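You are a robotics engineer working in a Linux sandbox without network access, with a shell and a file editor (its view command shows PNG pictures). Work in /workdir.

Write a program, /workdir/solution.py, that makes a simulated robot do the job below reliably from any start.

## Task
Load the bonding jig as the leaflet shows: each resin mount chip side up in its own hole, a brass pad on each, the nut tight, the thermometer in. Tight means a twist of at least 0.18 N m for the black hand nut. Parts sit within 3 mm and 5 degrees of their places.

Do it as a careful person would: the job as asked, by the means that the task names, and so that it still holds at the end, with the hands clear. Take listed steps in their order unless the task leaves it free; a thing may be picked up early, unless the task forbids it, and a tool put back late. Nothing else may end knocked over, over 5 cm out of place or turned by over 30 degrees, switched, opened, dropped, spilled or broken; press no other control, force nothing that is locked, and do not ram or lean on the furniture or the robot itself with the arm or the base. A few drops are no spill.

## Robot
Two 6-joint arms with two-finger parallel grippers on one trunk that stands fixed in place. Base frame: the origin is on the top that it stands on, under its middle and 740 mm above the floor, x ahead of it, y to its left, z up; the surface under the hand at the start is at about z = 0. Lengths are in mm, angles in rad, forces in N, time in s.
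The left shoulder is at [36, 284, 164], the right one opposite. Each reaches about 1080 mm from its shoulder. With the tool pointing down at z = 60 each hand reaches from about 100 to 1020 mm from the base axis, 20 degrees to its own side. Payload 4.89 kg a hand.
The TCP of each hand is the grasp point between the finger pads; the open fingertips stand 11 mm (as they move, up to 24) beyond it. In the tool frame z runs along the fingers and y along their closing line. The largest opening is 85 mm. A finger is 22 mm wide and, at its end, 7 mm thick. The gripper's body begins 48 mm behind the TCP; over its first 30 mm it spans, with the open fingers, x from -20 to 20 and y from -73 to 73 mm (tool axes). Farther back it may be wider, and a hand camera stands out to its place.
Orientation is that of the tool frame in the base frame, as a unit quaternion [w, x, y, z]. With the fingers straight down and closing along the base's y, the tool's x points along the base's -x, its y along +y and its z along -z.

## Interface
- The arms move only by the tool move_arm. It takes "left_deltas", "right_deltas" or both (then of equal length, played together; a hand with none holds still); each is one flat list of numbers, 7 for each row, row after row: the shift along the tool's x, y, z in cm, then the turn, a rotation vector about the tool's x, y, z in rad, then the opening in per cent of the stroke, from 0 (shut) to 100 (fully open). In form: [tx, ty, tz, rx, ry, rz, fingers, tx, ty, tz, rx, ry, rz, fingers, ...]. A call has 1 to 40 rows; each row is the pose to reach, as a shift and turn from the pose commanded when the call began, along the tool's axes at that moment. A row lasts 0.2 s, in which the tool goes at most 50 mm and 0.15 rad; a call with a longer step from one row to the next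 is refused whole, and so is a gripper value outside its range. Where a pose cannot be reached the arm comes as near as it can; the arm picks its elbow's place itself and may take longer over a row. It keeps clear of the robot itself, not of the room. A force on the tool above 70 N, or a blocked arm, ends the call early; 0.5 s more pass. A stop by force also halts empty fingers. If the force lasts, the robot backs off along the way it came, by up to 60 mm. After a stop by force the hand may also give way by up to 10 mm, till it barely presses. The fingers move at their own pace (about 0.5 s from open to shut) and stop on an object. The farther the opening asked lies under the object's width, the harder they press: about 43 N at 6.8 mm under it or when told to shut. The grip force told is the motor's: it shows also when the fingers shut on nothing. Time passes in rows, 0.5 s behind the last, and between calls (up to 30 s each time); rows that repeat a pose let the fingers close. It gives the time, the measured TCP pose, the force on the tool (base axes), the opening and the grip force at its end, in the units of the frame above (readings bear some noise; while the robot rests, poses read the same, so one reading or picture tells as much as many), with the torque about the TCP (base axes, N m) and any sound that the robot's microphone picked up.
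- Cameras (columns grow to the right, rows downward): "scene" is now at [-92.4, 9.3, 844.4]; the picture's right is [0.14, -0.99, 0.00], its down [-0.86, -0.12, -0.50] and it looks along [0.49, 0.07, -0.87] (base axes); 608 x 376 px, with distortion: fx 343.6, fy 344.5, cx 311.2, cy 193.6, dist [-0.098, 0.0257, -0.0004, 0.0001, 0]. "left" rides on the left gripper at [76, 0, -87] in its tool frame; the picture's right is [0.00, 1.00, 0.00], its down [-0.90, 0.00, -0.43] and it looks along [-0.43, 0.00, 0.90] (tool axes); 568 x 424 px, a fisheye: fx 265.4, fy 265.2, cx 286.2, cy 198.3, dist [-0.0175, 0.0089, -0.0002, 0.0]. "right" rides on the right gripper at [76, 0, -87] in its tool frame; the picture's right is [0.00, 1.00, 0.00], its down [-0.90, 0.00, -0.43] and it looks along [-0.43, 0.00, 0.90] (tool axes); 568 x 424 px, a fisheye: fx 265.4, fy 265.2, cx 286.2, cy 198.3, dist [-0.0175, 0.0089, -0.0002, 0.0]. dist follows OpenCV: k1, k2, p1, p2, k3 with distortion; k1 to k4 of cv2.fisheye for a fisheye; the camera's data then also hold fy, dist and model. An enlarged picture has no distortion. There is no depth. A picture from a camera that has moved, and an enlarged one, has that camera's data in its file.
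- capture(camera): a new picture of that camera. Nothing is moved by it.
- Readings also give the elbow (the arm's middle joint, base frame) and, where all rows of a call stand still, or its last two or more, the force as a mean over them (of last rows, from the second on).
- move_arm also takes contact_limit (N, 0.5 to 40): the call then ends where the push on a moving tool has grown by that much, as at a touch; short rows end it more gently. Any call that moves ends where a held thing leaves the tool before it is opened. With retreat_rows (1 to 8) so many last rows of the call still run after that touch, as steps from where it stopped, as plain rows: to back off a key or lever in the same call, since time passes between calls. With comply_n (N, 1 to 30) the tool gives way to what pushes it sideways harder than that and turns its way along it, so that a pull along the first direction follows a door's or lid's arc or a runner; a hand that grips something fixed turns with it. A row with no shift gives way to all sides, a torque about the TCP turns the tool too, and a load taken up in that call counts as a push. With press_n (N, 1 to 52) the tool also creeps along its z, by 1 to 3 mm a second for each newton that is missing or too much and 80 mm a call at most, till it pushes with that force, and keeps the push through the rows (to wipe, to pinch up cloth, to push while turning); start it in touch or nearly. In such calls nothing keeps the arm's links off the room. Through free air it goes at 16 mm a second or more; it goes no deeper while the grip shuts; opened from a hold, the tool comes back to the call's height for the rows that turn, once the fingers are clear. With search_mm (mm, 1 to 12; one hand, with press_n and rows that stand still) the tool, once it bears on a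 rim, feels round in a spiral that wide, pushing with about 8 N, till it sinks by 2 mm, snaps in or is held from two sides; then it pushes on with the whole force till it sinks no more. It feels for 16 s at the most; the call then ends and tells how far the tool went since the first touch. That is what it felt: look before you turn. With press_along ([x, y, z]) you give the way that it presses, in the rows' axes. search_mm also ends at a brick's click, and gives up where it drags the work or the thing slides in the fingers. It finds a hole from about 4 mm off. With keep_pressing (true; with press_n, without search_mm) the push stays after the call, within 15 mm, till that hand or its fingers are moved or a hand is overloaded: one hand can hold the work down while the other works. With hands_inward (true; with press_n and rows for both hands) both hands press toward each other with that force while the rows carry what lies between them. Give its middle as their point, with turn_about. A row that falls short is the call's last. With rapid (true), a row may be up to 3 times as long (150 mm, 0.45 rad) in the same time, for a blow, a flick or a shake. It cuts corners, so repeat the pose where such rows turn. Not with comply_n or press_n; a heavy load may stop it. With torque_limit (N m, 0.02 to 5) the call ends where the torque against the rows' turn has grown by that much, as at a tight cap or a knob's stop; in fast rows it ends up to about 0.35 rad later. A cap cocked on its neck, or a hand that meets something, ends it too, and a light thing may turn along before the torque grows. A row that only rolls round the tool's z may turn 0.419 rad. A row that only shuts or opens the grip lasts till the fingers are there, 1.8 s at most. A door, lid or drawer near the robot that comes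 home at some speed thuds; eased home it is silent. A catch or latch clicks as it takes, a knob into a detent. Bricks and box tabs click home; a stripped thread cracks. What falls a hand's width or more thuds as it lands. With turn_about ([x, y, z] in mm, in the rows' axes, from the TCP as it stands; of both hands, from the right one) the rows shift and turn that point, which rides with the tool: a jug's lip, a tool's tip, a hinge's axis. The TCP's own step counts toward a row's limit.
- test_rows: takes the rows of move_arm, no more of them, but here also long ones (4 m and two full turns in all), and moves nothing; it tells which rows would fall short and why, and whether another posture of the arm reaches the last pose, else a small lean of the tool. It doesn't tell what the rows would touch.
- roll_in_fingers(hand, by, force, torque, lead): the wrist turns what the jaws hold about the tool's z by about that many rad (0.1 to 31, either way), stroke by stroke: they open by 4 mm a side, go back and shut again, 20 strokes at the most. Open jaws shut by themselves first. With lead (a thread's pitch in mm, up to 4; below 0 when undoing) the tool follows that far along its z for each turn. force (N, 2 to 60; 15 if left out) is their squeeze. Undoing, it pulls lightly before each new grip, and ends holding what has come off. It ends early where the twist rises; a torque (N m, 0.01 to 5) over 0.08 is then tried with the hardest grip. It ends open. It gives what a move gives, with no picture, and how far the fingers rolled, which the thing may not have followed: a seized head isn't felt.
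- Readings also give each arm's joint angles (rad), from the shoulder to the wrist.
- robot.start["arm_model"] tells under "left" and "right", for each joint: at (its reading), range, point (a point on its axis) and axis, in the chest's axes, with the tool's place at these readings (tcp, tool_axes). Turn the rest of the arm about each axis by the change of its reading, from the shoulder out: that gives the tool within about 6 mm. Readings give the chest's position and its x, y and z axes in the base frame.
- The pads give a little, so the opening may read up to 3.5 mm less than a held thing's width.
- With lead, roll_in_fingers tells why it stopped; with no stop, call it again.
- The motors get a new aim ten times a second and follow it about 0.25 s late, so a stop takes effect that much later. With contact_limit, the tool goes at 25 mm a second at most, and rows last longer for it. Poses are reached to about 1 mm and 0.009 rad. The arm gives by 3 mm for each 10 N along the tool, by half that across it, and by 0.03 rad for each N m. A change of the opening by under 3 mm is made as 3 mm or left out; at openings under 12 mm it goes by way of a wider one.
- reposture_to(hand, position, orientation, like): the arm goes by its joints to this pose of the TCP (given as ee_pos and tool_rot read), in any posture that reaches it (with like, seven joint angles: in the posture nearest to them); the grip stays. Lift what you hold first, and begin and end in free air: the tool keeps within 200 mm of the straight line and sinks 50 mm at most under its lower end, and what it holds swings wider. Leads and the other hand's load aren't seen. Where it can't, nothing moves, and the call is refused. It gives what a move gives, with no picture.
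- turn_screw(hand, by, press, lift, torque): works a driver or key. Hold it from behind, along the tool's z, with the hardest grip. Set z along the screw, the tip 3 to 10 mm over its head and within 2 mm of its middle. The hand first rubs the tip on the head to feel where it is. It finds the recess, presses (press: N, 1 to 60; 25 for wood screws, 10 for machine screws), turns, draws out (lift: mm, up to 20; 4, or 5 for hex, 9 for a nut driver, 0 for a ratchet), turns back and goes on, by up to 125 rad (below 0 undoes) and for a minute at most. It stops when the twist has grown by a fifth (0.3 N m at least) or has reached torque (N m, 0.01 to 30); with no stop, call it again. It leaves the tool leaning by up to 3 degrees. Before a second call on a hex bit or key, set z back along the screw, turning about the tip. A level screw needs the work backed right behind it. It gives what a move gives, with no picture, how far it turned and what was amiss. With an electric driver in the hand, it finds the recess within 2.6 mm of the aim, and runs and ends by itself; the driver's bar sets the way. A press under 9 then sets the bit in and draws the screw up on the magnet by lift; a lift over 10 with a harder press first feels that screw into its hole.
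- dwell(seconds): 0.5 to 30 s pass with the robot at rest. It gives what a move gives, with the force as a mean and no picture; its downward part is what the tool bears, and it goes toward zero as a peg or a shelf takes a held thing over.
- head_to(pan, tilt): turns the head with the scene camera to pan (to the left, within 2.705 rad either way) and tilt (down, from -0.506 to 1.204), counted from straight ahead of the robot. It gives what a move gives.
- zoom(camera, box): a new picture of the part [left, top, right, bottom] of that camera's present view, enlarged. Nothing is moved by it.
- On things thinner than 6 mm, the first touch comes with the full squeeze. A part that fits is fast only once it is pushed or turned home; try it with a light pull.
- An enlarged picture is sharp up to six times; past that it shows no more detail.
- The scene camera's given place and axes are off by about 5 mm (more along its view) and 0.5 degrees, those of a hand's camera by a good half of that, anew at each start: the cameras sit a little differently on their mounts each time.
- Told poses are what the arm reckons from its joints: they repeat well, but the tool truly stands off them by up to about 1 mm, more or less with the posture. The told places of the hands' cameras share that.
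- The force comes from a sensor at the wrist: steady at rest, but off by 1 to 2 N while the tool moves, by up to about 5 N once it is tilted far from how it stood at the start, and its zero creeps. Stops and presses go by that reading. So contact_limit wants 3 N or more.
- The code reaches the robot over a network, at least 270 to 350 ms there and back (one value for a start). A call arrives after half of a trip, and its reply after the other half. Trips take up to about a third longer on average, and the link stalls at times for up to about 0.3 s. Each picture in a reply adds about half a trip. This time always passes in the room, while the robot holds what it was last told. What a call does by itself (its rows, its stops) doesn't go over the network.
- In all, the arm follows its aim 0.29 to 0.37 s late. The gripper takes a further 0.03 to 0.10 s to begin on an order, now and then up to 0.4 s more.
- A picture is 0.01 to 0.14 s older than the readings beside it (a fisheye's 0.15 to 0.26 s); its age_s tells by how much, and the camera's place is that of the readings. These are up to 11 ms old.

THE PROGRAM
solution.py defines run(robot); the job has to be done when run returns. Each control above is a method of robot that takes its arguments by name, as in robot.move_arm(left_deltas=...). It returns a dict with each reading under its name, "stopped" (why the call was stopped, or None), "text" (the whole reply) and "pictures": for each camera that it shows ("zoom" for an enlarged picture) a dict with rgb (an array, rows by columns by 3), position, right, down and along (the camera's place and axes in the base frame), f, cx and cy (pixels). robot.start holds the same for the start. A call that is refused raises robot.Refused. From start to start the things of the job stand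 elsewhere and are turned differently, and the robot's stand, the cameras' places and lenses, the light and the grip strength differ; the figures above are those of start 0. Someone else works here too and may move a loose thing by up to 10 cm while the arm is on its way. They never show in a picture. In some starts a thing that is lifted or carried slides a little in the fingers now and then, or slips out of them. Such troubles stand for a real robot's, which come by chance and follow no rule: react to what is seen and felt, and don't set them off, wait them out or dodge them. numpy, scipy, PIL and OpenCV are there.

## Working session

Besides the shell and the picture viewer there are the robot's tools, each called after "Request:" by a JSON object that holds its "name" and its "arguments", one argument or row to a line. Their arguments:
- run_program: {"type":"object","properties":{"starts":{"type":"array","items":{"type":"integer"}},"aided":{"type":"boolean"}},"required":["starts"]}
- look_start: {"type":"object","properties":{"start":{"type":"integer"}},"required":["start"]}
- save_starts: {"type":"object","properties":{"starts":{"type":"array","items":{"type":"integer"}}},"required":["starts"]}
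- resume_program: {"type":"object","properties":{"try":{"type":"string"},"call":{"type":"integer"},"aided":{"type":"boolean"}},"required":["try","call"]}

Start 0 reads:
t: 0.0
left_ee_pos: [577.7, 190.3, 321.0]
left_tool_rot: [0.0, 0.0, 1.0, 0.0]
left_wrist_force: [0.0, 0.0, 0.0]
left_moment: [0.0, 0.0, 0.0]
left_grip_width: 85.1
left_grasp_force: 0.1
left_joint angles: [0.178, 0.14, 0.0, 1.489, 1.627, 1.571, 0.178]
left_elbow: [117.0, 403.1, 584.8]
right_ee_pos: [630.2, -280.2, 253.4]
right_tool_rot: [0.0, 0.0, 1.0, -0.001]
right_wrist_force: [0.0, 0.0, 0.0]
right_moment: [0.0, 0.0, 0.0]
right_grip_width: 85.1
right_grasp_force: 0.1
right_joint angles: [0.01, 0.211, 0.0, 1.576, 1.787, 1.573, 0.01]
right_elbow: [149.0, -412.0, 580.0]
chest position: [-0.0, -0.1, 164.0]
chest axes: [[1.0, 0.0, 0.0], [0.0, 1.0, 0.0], [0.0, 0.0, 1.0]]
head pan, tilt: [0.136, 1.049]
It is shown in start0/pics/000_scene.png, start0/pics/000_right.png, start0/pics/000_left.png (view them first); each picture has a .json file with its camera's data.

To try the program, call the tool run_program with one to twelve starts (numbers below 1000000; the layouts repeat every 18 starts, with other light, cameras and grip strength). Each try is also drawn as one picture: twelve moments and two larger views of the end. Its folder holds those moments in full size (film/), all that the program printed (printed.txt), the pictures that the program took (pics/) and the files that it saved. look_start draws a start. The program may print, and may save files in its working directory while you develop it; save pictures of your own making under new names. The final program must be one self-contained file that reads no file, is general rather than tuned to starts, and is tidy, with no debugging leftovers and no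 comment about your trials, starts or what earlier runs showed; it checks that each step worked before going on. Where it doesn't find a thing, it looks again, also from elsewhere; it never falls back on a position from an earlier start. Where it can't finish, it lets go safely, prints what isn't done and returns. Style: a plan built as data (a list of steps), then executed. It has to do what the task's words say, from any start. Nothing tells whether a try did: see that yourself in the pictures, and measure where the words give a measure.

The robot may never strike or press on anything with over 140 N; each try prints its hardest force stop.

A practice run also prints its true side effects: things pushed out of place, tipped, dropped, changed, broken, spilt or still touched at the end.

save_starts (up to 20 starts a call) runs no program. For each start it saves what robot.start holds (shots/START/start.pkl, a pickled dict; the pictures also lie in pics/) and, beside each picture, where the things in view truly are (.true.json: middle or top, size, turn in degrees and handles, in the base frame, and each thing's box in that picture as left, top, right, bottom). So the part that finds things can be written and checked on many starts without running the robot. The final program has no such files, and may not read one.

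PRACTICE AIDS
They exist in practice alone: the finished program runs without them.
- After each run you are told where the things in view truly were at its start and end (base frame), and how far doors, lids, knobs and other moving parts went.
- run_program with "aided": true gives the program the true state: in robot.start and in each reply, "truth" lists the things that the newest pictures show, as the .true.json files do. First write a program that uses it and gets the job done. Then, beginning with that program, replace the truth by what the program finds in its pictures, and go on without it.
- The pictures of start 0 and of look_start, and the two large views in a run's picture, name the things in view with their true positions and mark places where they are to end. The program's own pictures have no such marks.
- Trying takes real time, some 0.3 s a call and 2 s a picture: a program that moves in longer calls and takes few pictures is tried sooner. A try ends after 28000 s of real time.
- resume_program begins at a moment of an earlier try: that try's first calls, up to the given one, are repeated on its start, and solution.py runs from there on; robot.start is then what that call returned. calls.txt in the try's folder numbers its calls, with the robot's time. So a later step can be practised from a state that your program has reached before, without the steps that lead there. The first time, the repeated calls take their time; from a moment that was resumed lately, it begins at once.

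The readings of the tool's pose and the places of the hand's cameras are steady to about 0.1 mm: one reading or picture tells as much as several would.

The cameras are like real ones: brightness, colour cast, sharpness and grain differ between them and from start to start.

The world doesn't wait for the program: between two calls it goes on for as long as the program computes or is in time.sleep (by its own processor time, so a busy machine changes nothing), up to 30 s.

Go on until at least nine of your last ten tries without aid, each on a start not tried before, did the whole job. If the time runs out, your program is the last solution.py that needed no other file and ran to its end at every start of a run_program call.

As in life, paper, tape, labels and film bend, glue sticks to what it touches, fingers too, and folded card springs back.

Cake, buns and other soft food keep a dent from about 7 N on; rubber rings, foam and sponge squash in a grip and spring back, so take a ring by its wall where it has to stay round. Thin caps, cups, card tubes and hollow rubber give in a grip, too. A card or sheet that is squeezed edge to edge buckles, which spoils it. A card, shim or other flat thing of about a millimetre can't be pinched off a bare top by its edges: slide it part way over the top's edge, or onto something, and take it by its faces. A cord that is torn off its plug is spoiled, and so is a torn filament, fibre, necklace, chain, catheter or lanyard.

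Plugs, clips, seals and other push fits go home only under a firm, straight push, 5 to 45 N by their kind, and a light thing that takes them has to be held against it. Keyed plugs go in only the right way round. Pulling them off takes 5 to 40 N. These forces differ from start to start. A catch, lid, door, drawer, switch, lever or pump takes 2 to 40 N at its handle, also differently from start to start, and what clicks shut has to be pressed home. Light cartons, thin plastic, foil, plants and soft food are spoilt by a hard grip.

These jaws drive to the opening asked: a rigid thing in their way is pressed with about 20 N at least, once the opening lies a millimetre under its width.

```bash
cd /workdir; ls -laR . | head -50; cat start0/pics/*.json
```

```text
.:
total 16
drwxr-xr-x  4 agent agent 4096 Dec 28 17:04 .
drwxr-xr-x 22 root  root  4096 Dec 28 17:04 ..
drwxr-xr-x  2 agent agent 4096 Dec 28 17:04 pics
drwxr-xr-x  3 agent agent 4096 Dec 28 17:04 start0

./pics:
total 8
drwxr-xr-x 2 agent agent 4096 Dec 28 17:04 .
drwxr-xr-x 4 agent agent 4096 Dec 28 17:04 ..

./start0:
total 12
drwxr-xr-x 3 agent agent 4096 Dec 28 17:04 .
drwxr-xr-x 4 agent agent 4096 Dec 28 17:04 ..
drwxr-xr-x 2 agent agent 4096 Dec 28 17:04 pics

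./start0/pics:
total 1092
drwxr-xr-x 2 agent agent   4096 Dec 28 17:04 .
drwxr-xr-x 3 agent agent   4096 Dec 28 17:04 ..
-rw-r--r-- 1 agent agent    265 Jan  1  1970 000_left.json
-rw-r--r-- 1 agent agent 400015 Jan  1  1970 000_left.png
-rw-r--r-- 1 agent agent    265 Jan  1  1970 000_right.json
-rw-r--r-- 1 agent agent 350448 Jan  1  1970 000_right.png
-rw-r--r-- 1 agent agent    271 Jan  1  1970 000_scene.json
-rw-r--r-- 1 agent agent 342892 Jan  1  1970 000_scene.png
{"position": [501.4, 190.5, 409.3], "right": [0.0003, 1.0, 0.0016], "down": [0.9023, -0.001, 0.4312], "along": [0.4312, 0.0012, -0.9023], "f": 265.4, "cx": 286.2, "cy": 198.3, "fy": 265.2, "dist": [-0.0175, 0.0089, -0.0002, 0.0], "model": "fisheye", "age_s": 0.191}{"position": [554.2, -280.6, 340.1], "right": [0.0002, 1.0, 0.0004], "down": [0.9024, -0.0003, 0.431], "along": [0.431, 0.0003, -0.9024], "f": 265.4, "cx": 286.2, "cy": 198.3, "fy": 265.2, "dist": [-0.0175, 0.0089, -0.0002, 0.0], "model": "fisheye", "age_s": 0.232}{"position": [-92.4, 9.3, 844.4], "right": [0.1364, -0.9907, 0.0], "down": [-0.8592, -0.1183, -0.4978], "along": [0.4931, 0.0679, -0.8673], "f": 343.6, "cx": 311.2, "cy": 193.6, "fy": 344.5, "dist": [-0.098, 0.0257, -0.0004, 0.0001, 0], "model": "radial", "age_s": 0.037}
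```

View /workdir/start0/pics/000_scene.png

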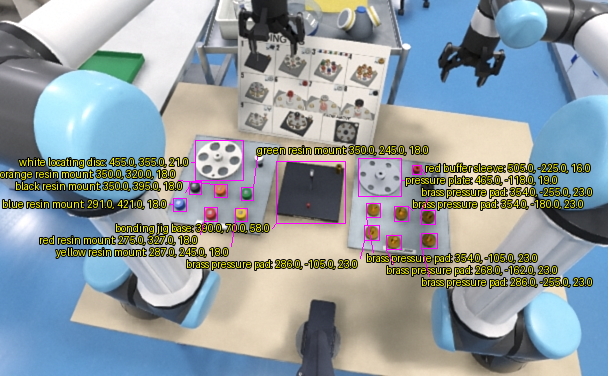

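View /workdir/start0/pics/000_right.png

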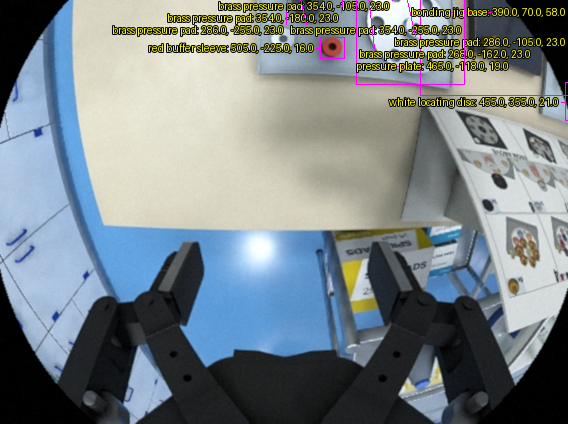

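View /workdir/start0/pics/000_left.png

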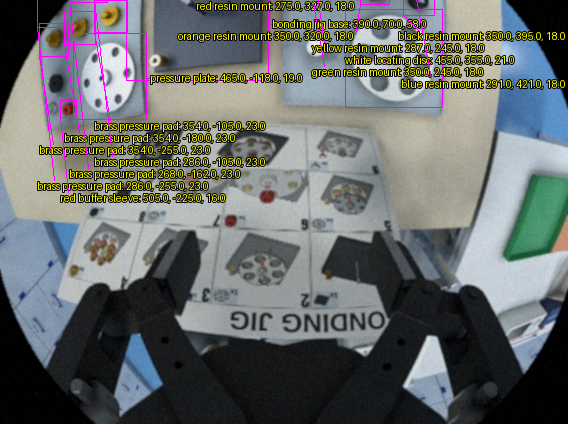

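Request:
{"name": "save_starts", "arguments": {
  "starts": [0,1,2,3,4,5,6,7,8,9,10,11,12,13,14,15,16,17]
}}

```text
shots/0: start.pkl, pics/000_scene.true.json, pics/000_right.true.json, pics/000_left.true.json
shots/1: start.pkl, pics/000_scene.true.json, pics/000_right.true.json, pics/000_left.true.json
shots/2: start.pkl, pics/000_scene.true.json, pics/000_right.true.json, pics/000_left.true.json
shots/3: start.pkl, pics/000_scene.true.json, pics/000_right.true.json, pics/000_left.true.json
shots/4: start.pkl, pics/000_scene.true.json, pics/000_right.true.json, pics/000_left.true.json
shots/5: start.pkl, pics/000_scene.true.json, pics/000_right.true.json, pics/000_left.true.json
shots/6: start.pkl, pics/000_scene.true.json, pics/000_right.true.json, pics/000_left.true.json
shots/7: start.pkl, pics/000_scene.true.json, pics/000_right.true.json, pics/000_left.true.json
shots/8: start.pkl, pics/000_scene.true.json, pics/000_right.true.json, pics/000_left.true.json
shots/9: start.pkl, pics/000_scene.true.json, pics/000_right.true.json, pics/000_left.true.json
shots/10: start.pkl, pics/000_scene.true.json, pics/000_right.true.json, pics/000_left.true.json
shots/11: start.pkl, pics/000_scene.true.json, pics/000_right.true.json, pics/000_left.true.json
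shots/12: start.pkl, pics/000_scene.true.json, pics/000_right.true.json, pics/000_left.true.json
shots/13: start.pkl, pics/000_scene.true.json, pics/000_right.true.json, pics/000_left.true.json
shots/14: start.pkl, pics/000_scene.true.json, pics/000_right.true.json, pics/000_left.true.json
shots/15: start.pkl, pics/000_scene.true.json, pics/000_right.true.json, pics/000_left.true.json
shots/16: start.pkl, pics/000_scene.true.json, pics/000_right.true.json, pics/000_left.true.json
shots/17: start.pkl, pics/000_scene.true.json, pics/000_right.true.json, pics/000_left.true.json
```

```bash
cd /workdir; nproc; free -g; python3 -c "import numpy, scipy, cv2, PIL, sys; print(sys.version, numpy.__version__, scipy.__version__, cv2.__version__, PIL.__version__)"; pip list 2>/dev/null | head -50
```

```text
2
               total        used        free      shared  buff/cache   available
Mem:               3           0           3           0           0           3
Swap:              0           0           0
3.13.15 (main, Aug  5 2026, 12:25:43) [GCC 15.3.0] 2.3.5 1.16.1 4.12.0 12.3.0
```

```bash
cd /workdir; ls -R shots/0 pics | head -30; cat shots/0/pics/000_scene.true.json; python3 -c "
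import pickle
s=pickle.load(open('shots/0/start.pkl','rb'))
for k,v in s.items():
    if k=='pictures':
        for c,p in v.items(): print(c,{a:(b if a!='rgb' else b.shape) for a,b in p.items()})
    else: print(repr(k),':',v)
"
```

```text
pics:

shots/0:
pics
start.pkl

shots/0/pics:
000_left.json
000_left.png
000_left.true.json
000_right.json
000_right.png
000_right.true.json
000_scene.json
000_scene.png
000_scene.true.json
{"time_s": 0.0, "things": [{"name": "bonding jig base", "centre": [390.0, 70.0, 58.0], "size": [170.0, 170.0, 116.0], "yaw": -90.0, "tilt": 0, "foot_top_z": [0.0, 116.0], "box": [276, 161, 345, 223]}, {"name": "white locating disc", "centre": [455.0, 355.0, 21.0], "size": [138.0, 138.0, 26.0], "yaw": -90.0, "tilt": 0, "foot_top_z": [8.0, 34.0], "box": [195, 140, 243, 180]}, {"name": "red resin mount", "centre": [275.0, 327.0, 18.0], "size": [30.0, 30.0, 20.0], "yaw": 100.0, "tilt": 0, "foot_top_z": [8.0, 28.0], "box": [204, 207, 217, 221]}, {"name": "black resin mount", "centre": [350.0, 395.0, 18.0], "size": [30.0, 30.0, 20.0], "yaw": -90.0, "tilt": 0, "foot_top_z": [8.0, 28.0], "box": [189, 181, 201, 194]}, {"name": "yellow resin mount", "centre": [287.0, 245.0, 18.0], "size": [30.0, 30.0, 20.0], "yaw": -90.0, "tilt": 0, "foot_top_z": [8.0, 28.0], "box": [235, 208, 247, 221]}, {"name": "green resin mount", "centre": [350.0, 245.0, 18.0], "size": [30.0, 30.0, 20.0], "yaw": -90.0, "tilt": 0, "foot_top_z": [8.0, 28.0], "box": [241, 187, 253, 200]}, {"name": "orange resin mount", "centre": [350.0, 320.0, 18.0], "size": [30.0, 30.0, 20.0], "yaw": -90.0, "tilt": 0, "foot_top_z": [8.0, 28.0], "box": [214, 184, 227, 197]}, {"name": "blue resin mount", "centre": [291.0, 421.0, 18.0], "size": [30.0, 30.0, 20.0], "yaw": 77.0, "tilt": 0, "foot_top_z": [8.0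, 28.0], "box": [173, 198, 186, 211]}, {"name": "brass pressure pad", "centre": [354.0, -105.0, 23.0], "size": [37.0, 37.0, 29.0], "yaw": -90.0, "tilt": 0, "foot_top_z": [8.0, 37.0], "box": [366, 203, 380, 217]}, {"name": "brass pressure pad", "centre": [354.0, -180.0, 23.0], "size": [37.0, 37.0, 29.0], "yaw": -90.0, "tilt": 0, "foot_top_z": [8.0, 37.0], "box": [394, 206, 408, 221]}, {"name": "brass pressure pad", "centre": [354.0, -255.0, 23.0], "size": [37.0, 37.0, 29.0], "yaw": -90.0, "tilt": 0, "foot_top_z": [8.0, 37.0], "box": [421, 210, 435, 224]}, {"name": "brass pressure pad", "centre": [286.0, -105.0, 23.0], "size": [37.0, 37.0, 29.0], "yaw": -90.0, "tilt": 0, "foot_top_z": [8.0, 37.0], "box": [364, 225, 379, 240]}, {"name": "brass pressure pad", "centre": [268.0, -162.0, 23.0], "size": [37.0, 37.0, 29.0], "yaw": -56.0, "tilt": 0, "foot_top_z": [8.0, 37.0], "box": [386, 235, 401, 249]}, {"name": "brass pressure pad", "centre": [286.0, -255.0, 23.0], "size": [37.0, 37.0, 29.0], "yaw": -90.0, "tilt": 0, "foot_top_z": [8.0, 37.0], "box": [421, 233, 437, 248]}, {"name": "pressure plate", "centre": [465.0, -118.0, 19.0], "size": [124.0, 124.0, 22.0], "yaw": -90.0, "tilt": 0, "foot_top_z": [8.0, 30.0], "box": [358, 158, 401, 196]}, {"name": "red buffer sleeve", "centre": [505.0, -225.0, 16.0], "size": [24.0, 24.0, 16.0], "yaw": -90.0, "tilt": 0, "foot_top_z": [8.0, 24.0], "box": [411, 165, 421, 174]}]}'stopped' : None
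'text' : t: 0.0
left_ee_pos: [577.7, 190.3, 321.0]
left_tool_rot: [0.0, 0.0, 1.0, 0.0]
left_wrist_force: [0.0, 0.0, 0.0]
left_moment: [0.0, 0.0, 0.0]
left_grip_width: 85.1
left_grasp_force: 0.1
left_joint angles: [0.178, 0.14, 0.0, 1.489, 1.627, 1.571, 0.178]
left_elbow: [117.0, 403.1, 584.8]
right_ee_pos: [630.2, -280.2, 253.4]
right_tool_rot: [0.0, 0.0, 1.0, -0.001]
right_wrist_force: [0.0, 0.0, 0.0]
right_moment: [0.0, 0.0, 0.0]
right_grip_width: 85.1
right_grasp_force: 0.1
right_joint angles: [0.01, 0.211, 0.0, 1.576, 1.787, 1.573, 0.01]
right_elbow: [149.0, -412.0, 580.0]
chest position: [-0.0, -0.1, 164.0]
chest axes: [[1.0, 0.0, 0.0], [0.0, 1.0, 0.0], [0.0, 0.0, 1.0]]
head pan, tilt: [0.136, 1.049]
't' : 0.0
'left_ee_pos' : [577.7, 190.3, 321.0]
'left_tool_rot' : [0.0, 0.0, 1.0, 0.0]
'left_wrist_force' : [0.0, 0.0, 0.0]
'left_moment' : [0.0, 0.0, 0.0]
'left_grip_width' : 85.1
'left_grasp_force' : 0.1
'left_joint angles' : [0.178, 0.14, 0.0, 1.489, 1.627, 1.571, 0.178]
'left_elbow' : [117.0, 403.1, 584.8]
'right_ee_pos' : [630.2, -280.2, 253.4]
'right_tool_rot' : [0.0, 0.0, 1.0, -0.001]
'right_wrist_force' : [0.0, 0.0, 0.0]
'right_moment' : [0.0, 0.0, 0.0]
'right_grip_width' : 85.1
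'right_grasp_force' : 0.1
'right_joint angles' : [0.01, 0.211, 0.0, 1.576, 1.787, 1.573, 0.01]
'right_elbow' : [149.0, -412.0, 580.0]
'chest position' : [-0.0, -0.1, 164.0]
'chest axes' : [[1.0, 0.0, 0.0], [0.0, 1.0, 0.0], [0.0, 0.0, 1.0]]
'head pan, tilt' : [0.136, 1.049]
scene {'position': array([-92.4,   9.3, 844.4]), 'right': array([ 0.1364, -0.9907,  0.    ]), 'down': array([-0.8592, -0.1183, -0.4978]), 'along': array([ 0.4931,  0.0679, -0.8673]), 'f': 343.6, 'cx': 311.2, 'cy': 193.6, 'fy': 344.5, 'dist': array([-0.098 ,  0.0257, -0.0004,  0.0001,  0.    ]), 'model': 'radial', 'age_s': 0.037, 'rgb': (376, 608, 3)}
right {'position': array([ 554.2, -280.6,  340.1]), 'right': array([2.e-04, 1.e+00, 4.e-04]), 'down': array([ 9.024e-01, -3.000e-04,  4.310e-01]), 'along': array([ 4.310e-01,  3.000e-04, -9.024e-01]), 'f': 265.4, 'cx': 286.2, 'cy': 198.3, 'fy': 265.2, 'dist': array([-0.0175,  0.0089, -0.0002,  0.    ]), 'model': 'fisheye', 'age_s': 0.232, 'rgb': (424, 568, 3)}
left {'position': array([501.4, 190.5, 409.3]), 'right': array([3.0e-04, 1.0e+00, 1.6e-03]), 'down': array([ 0.9023, -0.001 ,  0.4312]), 'along': array([ 0.4312,  0.0012, -0.9023]), 'f': 265.4, 'cx': 286.2, 'cy': 198.3, 'fy': 265.2, 'dist': array([-0.0175,  0.0089, -0.0002,  0.    ]), 'model': 'fisheye', 'age_s': 0.191, 'rgb': (424, 568, 3)}
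'arm_model' : {'left': {'at': [0.17837, 0.13875, 0.0, 1.48789, 1.627, 1.57062, 0.17837], 'range': [[-2.96706, 2.96706], [-1.65806, 1.95477], [0.0, 0.0], [0.03491, 2.86234], [-1.15192, 4.76475], [-2.96706, 2.96706], [-3.05433, 3.05433]], 'point': [[60.0, 420.0, 0.0], [35.5, 284.2, 0.0], [35.5, 284.2, 0.0], [116.6, 402.7, 420.9], [501.8, 333.3, 399.0], [479.3, 208.3, 399.0], [577.7, 190.5, 299.1]], 'axis': [[0.0, 0.0, -1.0], [0.1774, 0.9841, 0.0], [0.0, 0.0, 0.0], [0.1774, 0.9841, 0.0], [-0.1774, -0.9841, 0.0], [0.9841, -0.1774, 0.0002], [-0.0002, 0.0002, 1.0]], 'slides': [False, False, False, False, False, False, False], 'tcp': [577.7, 190.5, 157.0], 'tool_axes': [[-1.0, -0.0001, -0.0002], [-0.0001, 1.0, -0.0002], [0.0002, -0.0002, -1.0]]}, 'right': {'at': [0.01065, 0.21031, 0.0, 1.57656, 1.78669, 1.57184, 0.01047], 'range': [[-2.96706, 2.96706], [-1.65806, 1.95477], [0.0, 0.0], [0.03491, 2.86234], [-1.15192, 4.76475], [-2.96706, 2.96706], [-3.05433, 3.05433]], 'point': [[60.0, -420.0, 0.0], [58.5, -282.0, 0.0], [58.5, -282.0, 0.0], [148.7, -412.1, 415.7], [531.5, -408.0, 331.6], [530.2, -281.0, 331.6], [630.1, -280.0, 231.6]], 'axis': [[0.0, 0.0, 1.0], [-0.0107, 0.9999, 0.0], [0.0, 0.0, 0.0], [-0.0107, 0.9999, 0.0], [0.0107, -0.9999, 0.0], [-0.9999, -0.0107, 0.0002], [-0.0002, -0.001, -1.0]], 'slides': [False, False, False, False, False, False, False], 'tcp': [630.1, -280.1, 89.5], 'tool_axes': [[-1.0, -0.0002, 0.0002], [-0.0002, 1.0, -0.001], [-0.0002, -0.001, -1.0]]}}
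```

```bash
cd /workdir; cat > solution.py <<'EOF'
import numpy as np
from PIL import Image
def run(robot):
    rows=[]
    for i in range(1,9):
        rows += [0, 4.0*i, 0, 0,0,0,100]
    r=robot.move_arm(left_deltas=rows)
    print(r['text'])
    print(r.keys(), r['pictures'].keys())
    for name,box in dict(leaf=[230,30,400,145], a=[235,35,315,90], b=[315,35,395,90], c=[235,85,315,140], d=[315,85,395,140], tl=[165,130,275,230], base=[265,145,355,230], tr=[340,145,460,260]).items():
        r=robot.zoom(camera='scene', box=box)
        p=r['pictures']['zoom']
        print(name, p['rgb'].shape, {k:v for k,v in p.items() if k!='rgb'})
        Image.fromarray(p['rgb']).save(f'z_{name}.png')
    print(r['text'])
EOF
```

```text
(no output)
```

Request:
{"name": "run_program", "arguments": {
  "starts": [0]
}}

```text
start 0: the program ran to its end; ended at 8 s after 9 calls; force stops 0; side effects: none; picture: runs/002_start0/film.png
truly, at the start (base frame, mm): bonding jig base middle [390.0, 70.0, 58.0], turned -90.0 degrees; white locating disc middle [455.0, 355.0, 21.0], turned -90.0 degrees; red resin mount middle [275.0, 327.0, 18.0], turned 100.0 degrees; black resin mount middle [350.0, 395.0, 18.0], turned -90.0 degrees; yellow resin mount middle [287.0, 245.0, 18.0], turned -90.0 degrees; green resin mount middle [350.0, 245.0, 18.0], turned -90.0 degrees; orange resin mount middle [350.0, 320.0, 18.0], turned -90.0 degrees; blue resin mount middle [291.0, 421.0, 18.0], turned 77.0 degrees; brass pressure pad middle [354.0, -105.0, 23.0], turned -90.0 degrees; brass pressure pad middle [354.0, -180.0, 23.0], turned -90.0 degrees; brass pressure pad middle [354.0, -255.0, 23.0], turned -90.0 degrees; brass pressure pad middle [286.0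, -105.0, 23.0], turned -90.0 degrees; brass pressure pad middle [268.0, -162.0, 23.0], turned -56.0 degrees; brass pressure pad middle [286.0, -255.0, 23.0], turned -90.0 degrees; pressure plate middle [465.0, -118.0, 19.0], turned -90.0 degrees; red buffer sleeve middle [505.0, -225.0, 16.0], turned -90.0 degrees
truly, at the end (base frame, mm): bonding jig base middle [390.0, 70.0, 58.0], turned -90.0 degrees; white locating disc middle [455.0, 355.0, 21.0], turned -90.0 degrees; red resin mount middle [275.0, 327.0, 18.0], turned 100.0 degrees; black resin mount middle [350.0, 395.0, 18.0], turned -90.0 degrees; yellow resin mount middle [287.0, 245.0, 18.0], turned -90.0 degrees; green resin mount middle [350.0, 245.0, 18.0], turned -90.0 degrees; orange resin mount middle [350.0, 320.0, 18.0], turned -90.0 degrees; blue resin mount middle [291.0, 421.0, 18.0], turned 77.0 degrees; brass pressure pad middle [354.0, -105.0, 23.0], turned -90.0 degrees; brass pressure pad middle [354.0, -180.0, 23.0], turned -90.0 degrees; brass pressure pad middle [354.0, -255.0, 23.0], turned -90.0 degrees; brass pressure pad middle [286.0, -105.0, 23.0], turned -90.0 degrees; brass pressure pad middle [268.0, -162.0, 23.0], turned -56.0 degrees; brass pressure pad middle [286.0, -255.0, 23.0], turned -90.0 degrees; pressure plate middle [465.0, -118.0, 19.0], turned -90.0 degrees; red buffer sleeve middle [505.0, -225.0, 16.0], turned -90.0 degrees
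136, 1.049]
dict_keys(['stopped', 'text', 't', 'left_ee_pos', 'left_tool_rot', 'left_wrist_force', 'left_moment', 'left_grip_width', 'left_grasp_force', 'left_joint angles', 'left_elbow', 'right_ee_pos', 'right_tool_rot', 'right_wrist_force', 'right_moment', 'right_grip_width', 'right_grasp_force', 'right_joint angles', 'right_elbow', "left joints allow a turn about the tool's z of", 'chest position', 'chest axes', 'head pan, tilt', 'pictures']) dict_keys([])
leaf (378, 608, 3) {'position': array([-92.4,   9.3, 844.4]), 'right': array([ 0.1364, -0.9906,  0.    ]), 'down': array([-0.8592, -0.1183, -0.4978]), 'along': array([ 0.4931,  0.0679, -0.8673]), 'f': 1088.7, 'cx': 291.4, 'cy': 531.4, 'age_s': 0.034}
a (378, 608, 3) {'position': array([-92.4,   9.3, 844.4]), 'right': array([ 0.1364, -0.9907,  0.    ]), 'down': array([-0.8592, -0.1183, -0.4978]), 'along': array([ 0.4931,  0.0679, -0.8673]), 'f': 2238.6, 'cx': 545.7, 'cy': 1056.2, 'age_s': 0.048}
b (378, 608, 3) {'position': array([-92.4,   9.3, 844.4]), 'right': array([ 0.1364, -0.9907,  0.    ]), 'down': array([-0.8592, -0.1183, -0.4978]), 'along': array([ 0.4931,  0.0679, -0.8673]), 'f': 2231.6, 'cx': 12.5, 'cy': 1054.1, 'age_s': 0.028}
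c (378, 608, 3) {'position': array([-92.4,   9.3, 844.4]), 'right': array([ 0.1364, -0.9907,  0.    ]), 'down': array([-0.8592, -0.1183, -0.4978]), 'along': array([ 0.4931,  0.0679, -0.8673]), 'f': 2303.1, 'cx': 550.2, 'cy': 736.4, 'age_s': 0.028}
d (378, 608, 3) {'position': array([-92.4,   9.3, 844.4]), 'right': array([ 0.1364, -0.9907,  0.    ]), 'down': array([-0.8592, -0.1183, -0.4978]), 'along': array([ 0.4931,  0.0679, -0.8673]), 'f': 2299.4, 'cx': 6.6, 'cy': 735.7, 'age_s': 0.032}
tl (378, 608, 3) {'position': array([-92.4,   9.3, 844.4]), 'right': array([ 0.1364, -0.9907,  0.    ]), 'down': array([-0.8592, -0.1183, -0.4978]), 'along': array([ 0.4931,  0.0679, -0.8673]), 'f': 1275.2, 'cx': 648.1, 'cy': 240.1, 'age_s': 0.052}
base (378, 608, 3) {'position': array([-92.4,   9.3, 844.4]), 'right': array([ 0.1364, -0.9907,  0.    ]), 'down': array([-0.8592, -0.1183, -0.4978]), 'along': array([ 0.4931,  0.0679, -0.8673]), 'f': 1525.6, 'cx': 309.3, 'cy': 216.0, 'age_s': 0.049}
tr (378, 608, 3) {'position': array([-92.4,   9.3, 844.4]), 'right': array([ 0.1364, -0.9907,  0.    ]), 'down': array([-0.8592, -0.1183, -0.4978]), 'along': array([ 0.4931,  0.0679, -0.8673]), 'f': 1108.1, 'cx': 12.2, 'cy': 159.2, 'age_s': 0.045}
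3.22 times; it has an f, cx and cy of its own
```

```bash
cd /workdir; ls -R runs | head -60; cat runs/002_start0/printed.txt | head -40; cat runs/002_start0/calls.txt
```

```text
runs:
002_start0

runs/002_start0:
calls.txt
film
film.png
pics
printed.txt
solution.py
z_a.png
z_b.png
z_base.png
z_c.png
z_d.png
z_leaf.png
z_tl.png
z_tr.png

runs/002_start0/film:
00_0s.png
01_0s.png
02_0s.png
03_5s.png
04_5s.png
05_5s.png
06_5s.png
07_5s.png
08_5s.png
09_8s.png
10_8s.png
11_8s.png

runs/002_start0/pics:
000_left.json
000_left.png
000_right.json
000_right.png
000_scene.json
000_scene.png
002_zoom.json
002_zoom.png
003_zoom.json
003_zoom.png
004_zoom.json
004_zoom.png
005_zoom.json
005_zoom.png
006_zoom.json
006_zoom.png
008_zoom.json
008_zoom.png
009_zoom.json
009_zoom.png
010_zoom.json
010_zoom.png
t: 2.6
left_ee_pos: [577.5, 511.2, 320.9]
left_tool_rot: [0.0, 0.0, 1.0, -0.001]
left_wrist_force: [0.1, -0.1, -0.6]
left_moment: [0.01, 0.0, -0.01]
left_grip_width: 85.1
left_grasp_force: 0.1
left_joint angles: [-0.433, 0.04, 0.0, 1.597, 1.635, 1.569, -0.433]
left_elbow: [78.0, 421.0, 588.9]
right_ee_pos: [630.3, -280.1, 253.4]
right_tool_rot: [0.0, 0.0, 1.0, -0.001]
right_wrist_force: [-0.1, 0.3, 0.1]
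right_moment: [-0.03, -0.02, 0.0]
right_grip_width: 85.1
right_grasp_force: 0.1
right_joint angles: [0.01, 0.211, 0.0, 1.576, 1.787, 1.573, 0.01]
right_elbow: [149.0, -412.0, 580.0]
left joints allow a turn about the tool's z of: [2.618, -3.491]
chest position: [-0.0, -0.1, 164.0]
chest axes: [[1.0, 0.0001, 0.0], [-0.0001, 1.0, 0.0], [0.0, 0.0, 1.0]]
head pan, tilt: [0.136, 1.049]
dict_keys(['stopped', 'text', 't', 'left_ee_pos', 'left_tool_rot', 'left_wrist_force', 'left_moment', 'left_grip_width', 'left_grasp_force', 'left_joint angles', 'left_elbow', 'right_ee_pos', 'right_tool_rot', 'right_wrist_force', 'right_moment', 'right_grip_width', 'right_grasp_force', 'right_joint angles', 'right_elbow', "left joints allow a turn about the tool's z of", 'chest position', 'chest axes', 'head pan, tilt', 'pictures']) dict_keys([])
leaf (378, 608, 3) {'position': array([-92.4,   9.3, 844.4]), 'right': array([ 0.1364, -0.9906,  0.    ]), 'down': array([-0.8592, -0.1183, -0.4978]), 'along': array([ 0.4931,  0.0679, -0.8673]), 'f': 1088.7, 'cx': 291.4, 'cy': 531.4, 'age_s': 0.034}
a (378, 608, 3) {'position': array([-92.4,   9.3, 844.4]), 'right': array([ 0.1364, -0.9907,  0.    ]), 'down': array([-0.8592, -0.1183, -0.4978]), 'along': array([ 0.4931,  0.0679, -0.8673]), 'f': 2238.6, 'cx': 545.7, 'cy': 1056.2, 'age_s': 0.048}
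b (378, 608, 3) {'position': array([-92.4,   9.3, 844.4]), 'right': array([ 0.1364, -0.9907,  0.    ]), 'down': array([-0.8592, -0.1183, -0.4978]), 'along': array([ 0.4931,  0.0679, -0.8673]), 'f': 2231.6, 'cx': 12.5, 'cy': 1054.1, 'age_s': 0.028}
c (378, 608, 3) {'position': array([-92.4,   9.3, 844.4]), 'right': array([ 0.1364, -0.9907,  0.    ]), 'down': array([-0.8592, -0.1183, -0.4978]), 'along': array([ 0.4931,  0.0679, -0.8673]), 'f': 2303.1, 'cx': 550.2, 'cy': 736.4, 'age_s': 0.028}
d (378, 608, 3) {'position': array([-92.4,   9.3, 844.4]), 'right': array([ 0.1364, -0.9907,  0.    ]), 'down': array([-0.8592, -0.1183, -0.4978]), 'along': array([ 0.4931,  0.0679, -0.8673]), 'f': 2299.4, 'cx': 6.6, 'cy': 735.7, 'age_s': 0.032}
tl (378, 608, 3) {'position': array([-92.4,   9.3, 844.4]), 'right': array([ 0.1364, -0.9907,  0.    ]), 'down': array([-0.8592, -0.1183, -0.4978]), 'along': array([ 0.4931,  0.0679, -0.8673]), 'f': 1275.2, 'cx': 648.1, 'cy': 240.1, 'age_s': 0.052}
base (378, 608, 3) {'position': array([-92.4,   9.3, 844.4]), 'right': array([ 0.1364, -0.9907,  0.    ]), 'down': array([-0.8592, -0.1183, -0.4978]), 'along': array([ 0.4931,  0.0679, -0.8673]), 'f': 1525.6, 'cx': 309.3, 'cy': 216.0, 'age_s': 0.049}
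tr (378, 608, 3) {'position': array([-92.4,   9.3, 844.4]), 'right': array([ 0.1364, -0.9907,  0.    ]), 'down': array([-0.8592, -0.1183, -0.4978]), 'along': array([ 0.4931,  0.0679, -0.8673]), 'f': 1108.1, 'cx': 12.2, 'cy': 159.2, 'age_s': 0.045}
3.22 times; it has an f, cx and cy of its own
1 2.6 s move_arm
2 2.9 s zoom
3 3.5 s zoom
4 4.1 s zoom
5 4.7 s zoom
6 5.3 s zoom
7 5.9 s zoom
8 6.5 s zoom
9 7.1 s zoom
```

View /workdir/runs/002_start0/z_leaf.png

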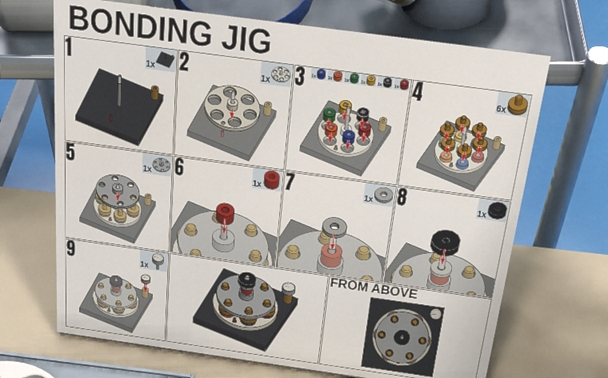

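```bash
cd /workdir/runs/002_start0; python3 -c "
from PIL import Image
ims=[Image.open(f'z_{n}.png') for n in 'abcd']
W=Image.new('RGB',(1216,756))
for i,m in enumerate(ims): W.paste(m,((i%2)*608,(i//2)*378))
W.save('/tmp/m.png')
ims=[Image.open(f'z_{n}.png') for n in ['tl','base','tr']]
W=Image.new('RGB',(1216,756))
for i,m in enumerate(ims): W.paste(m,((i%2)*608,(i//2)*378))
W.save('/tmp/m2.png')
"
```

```text
(no output)
```

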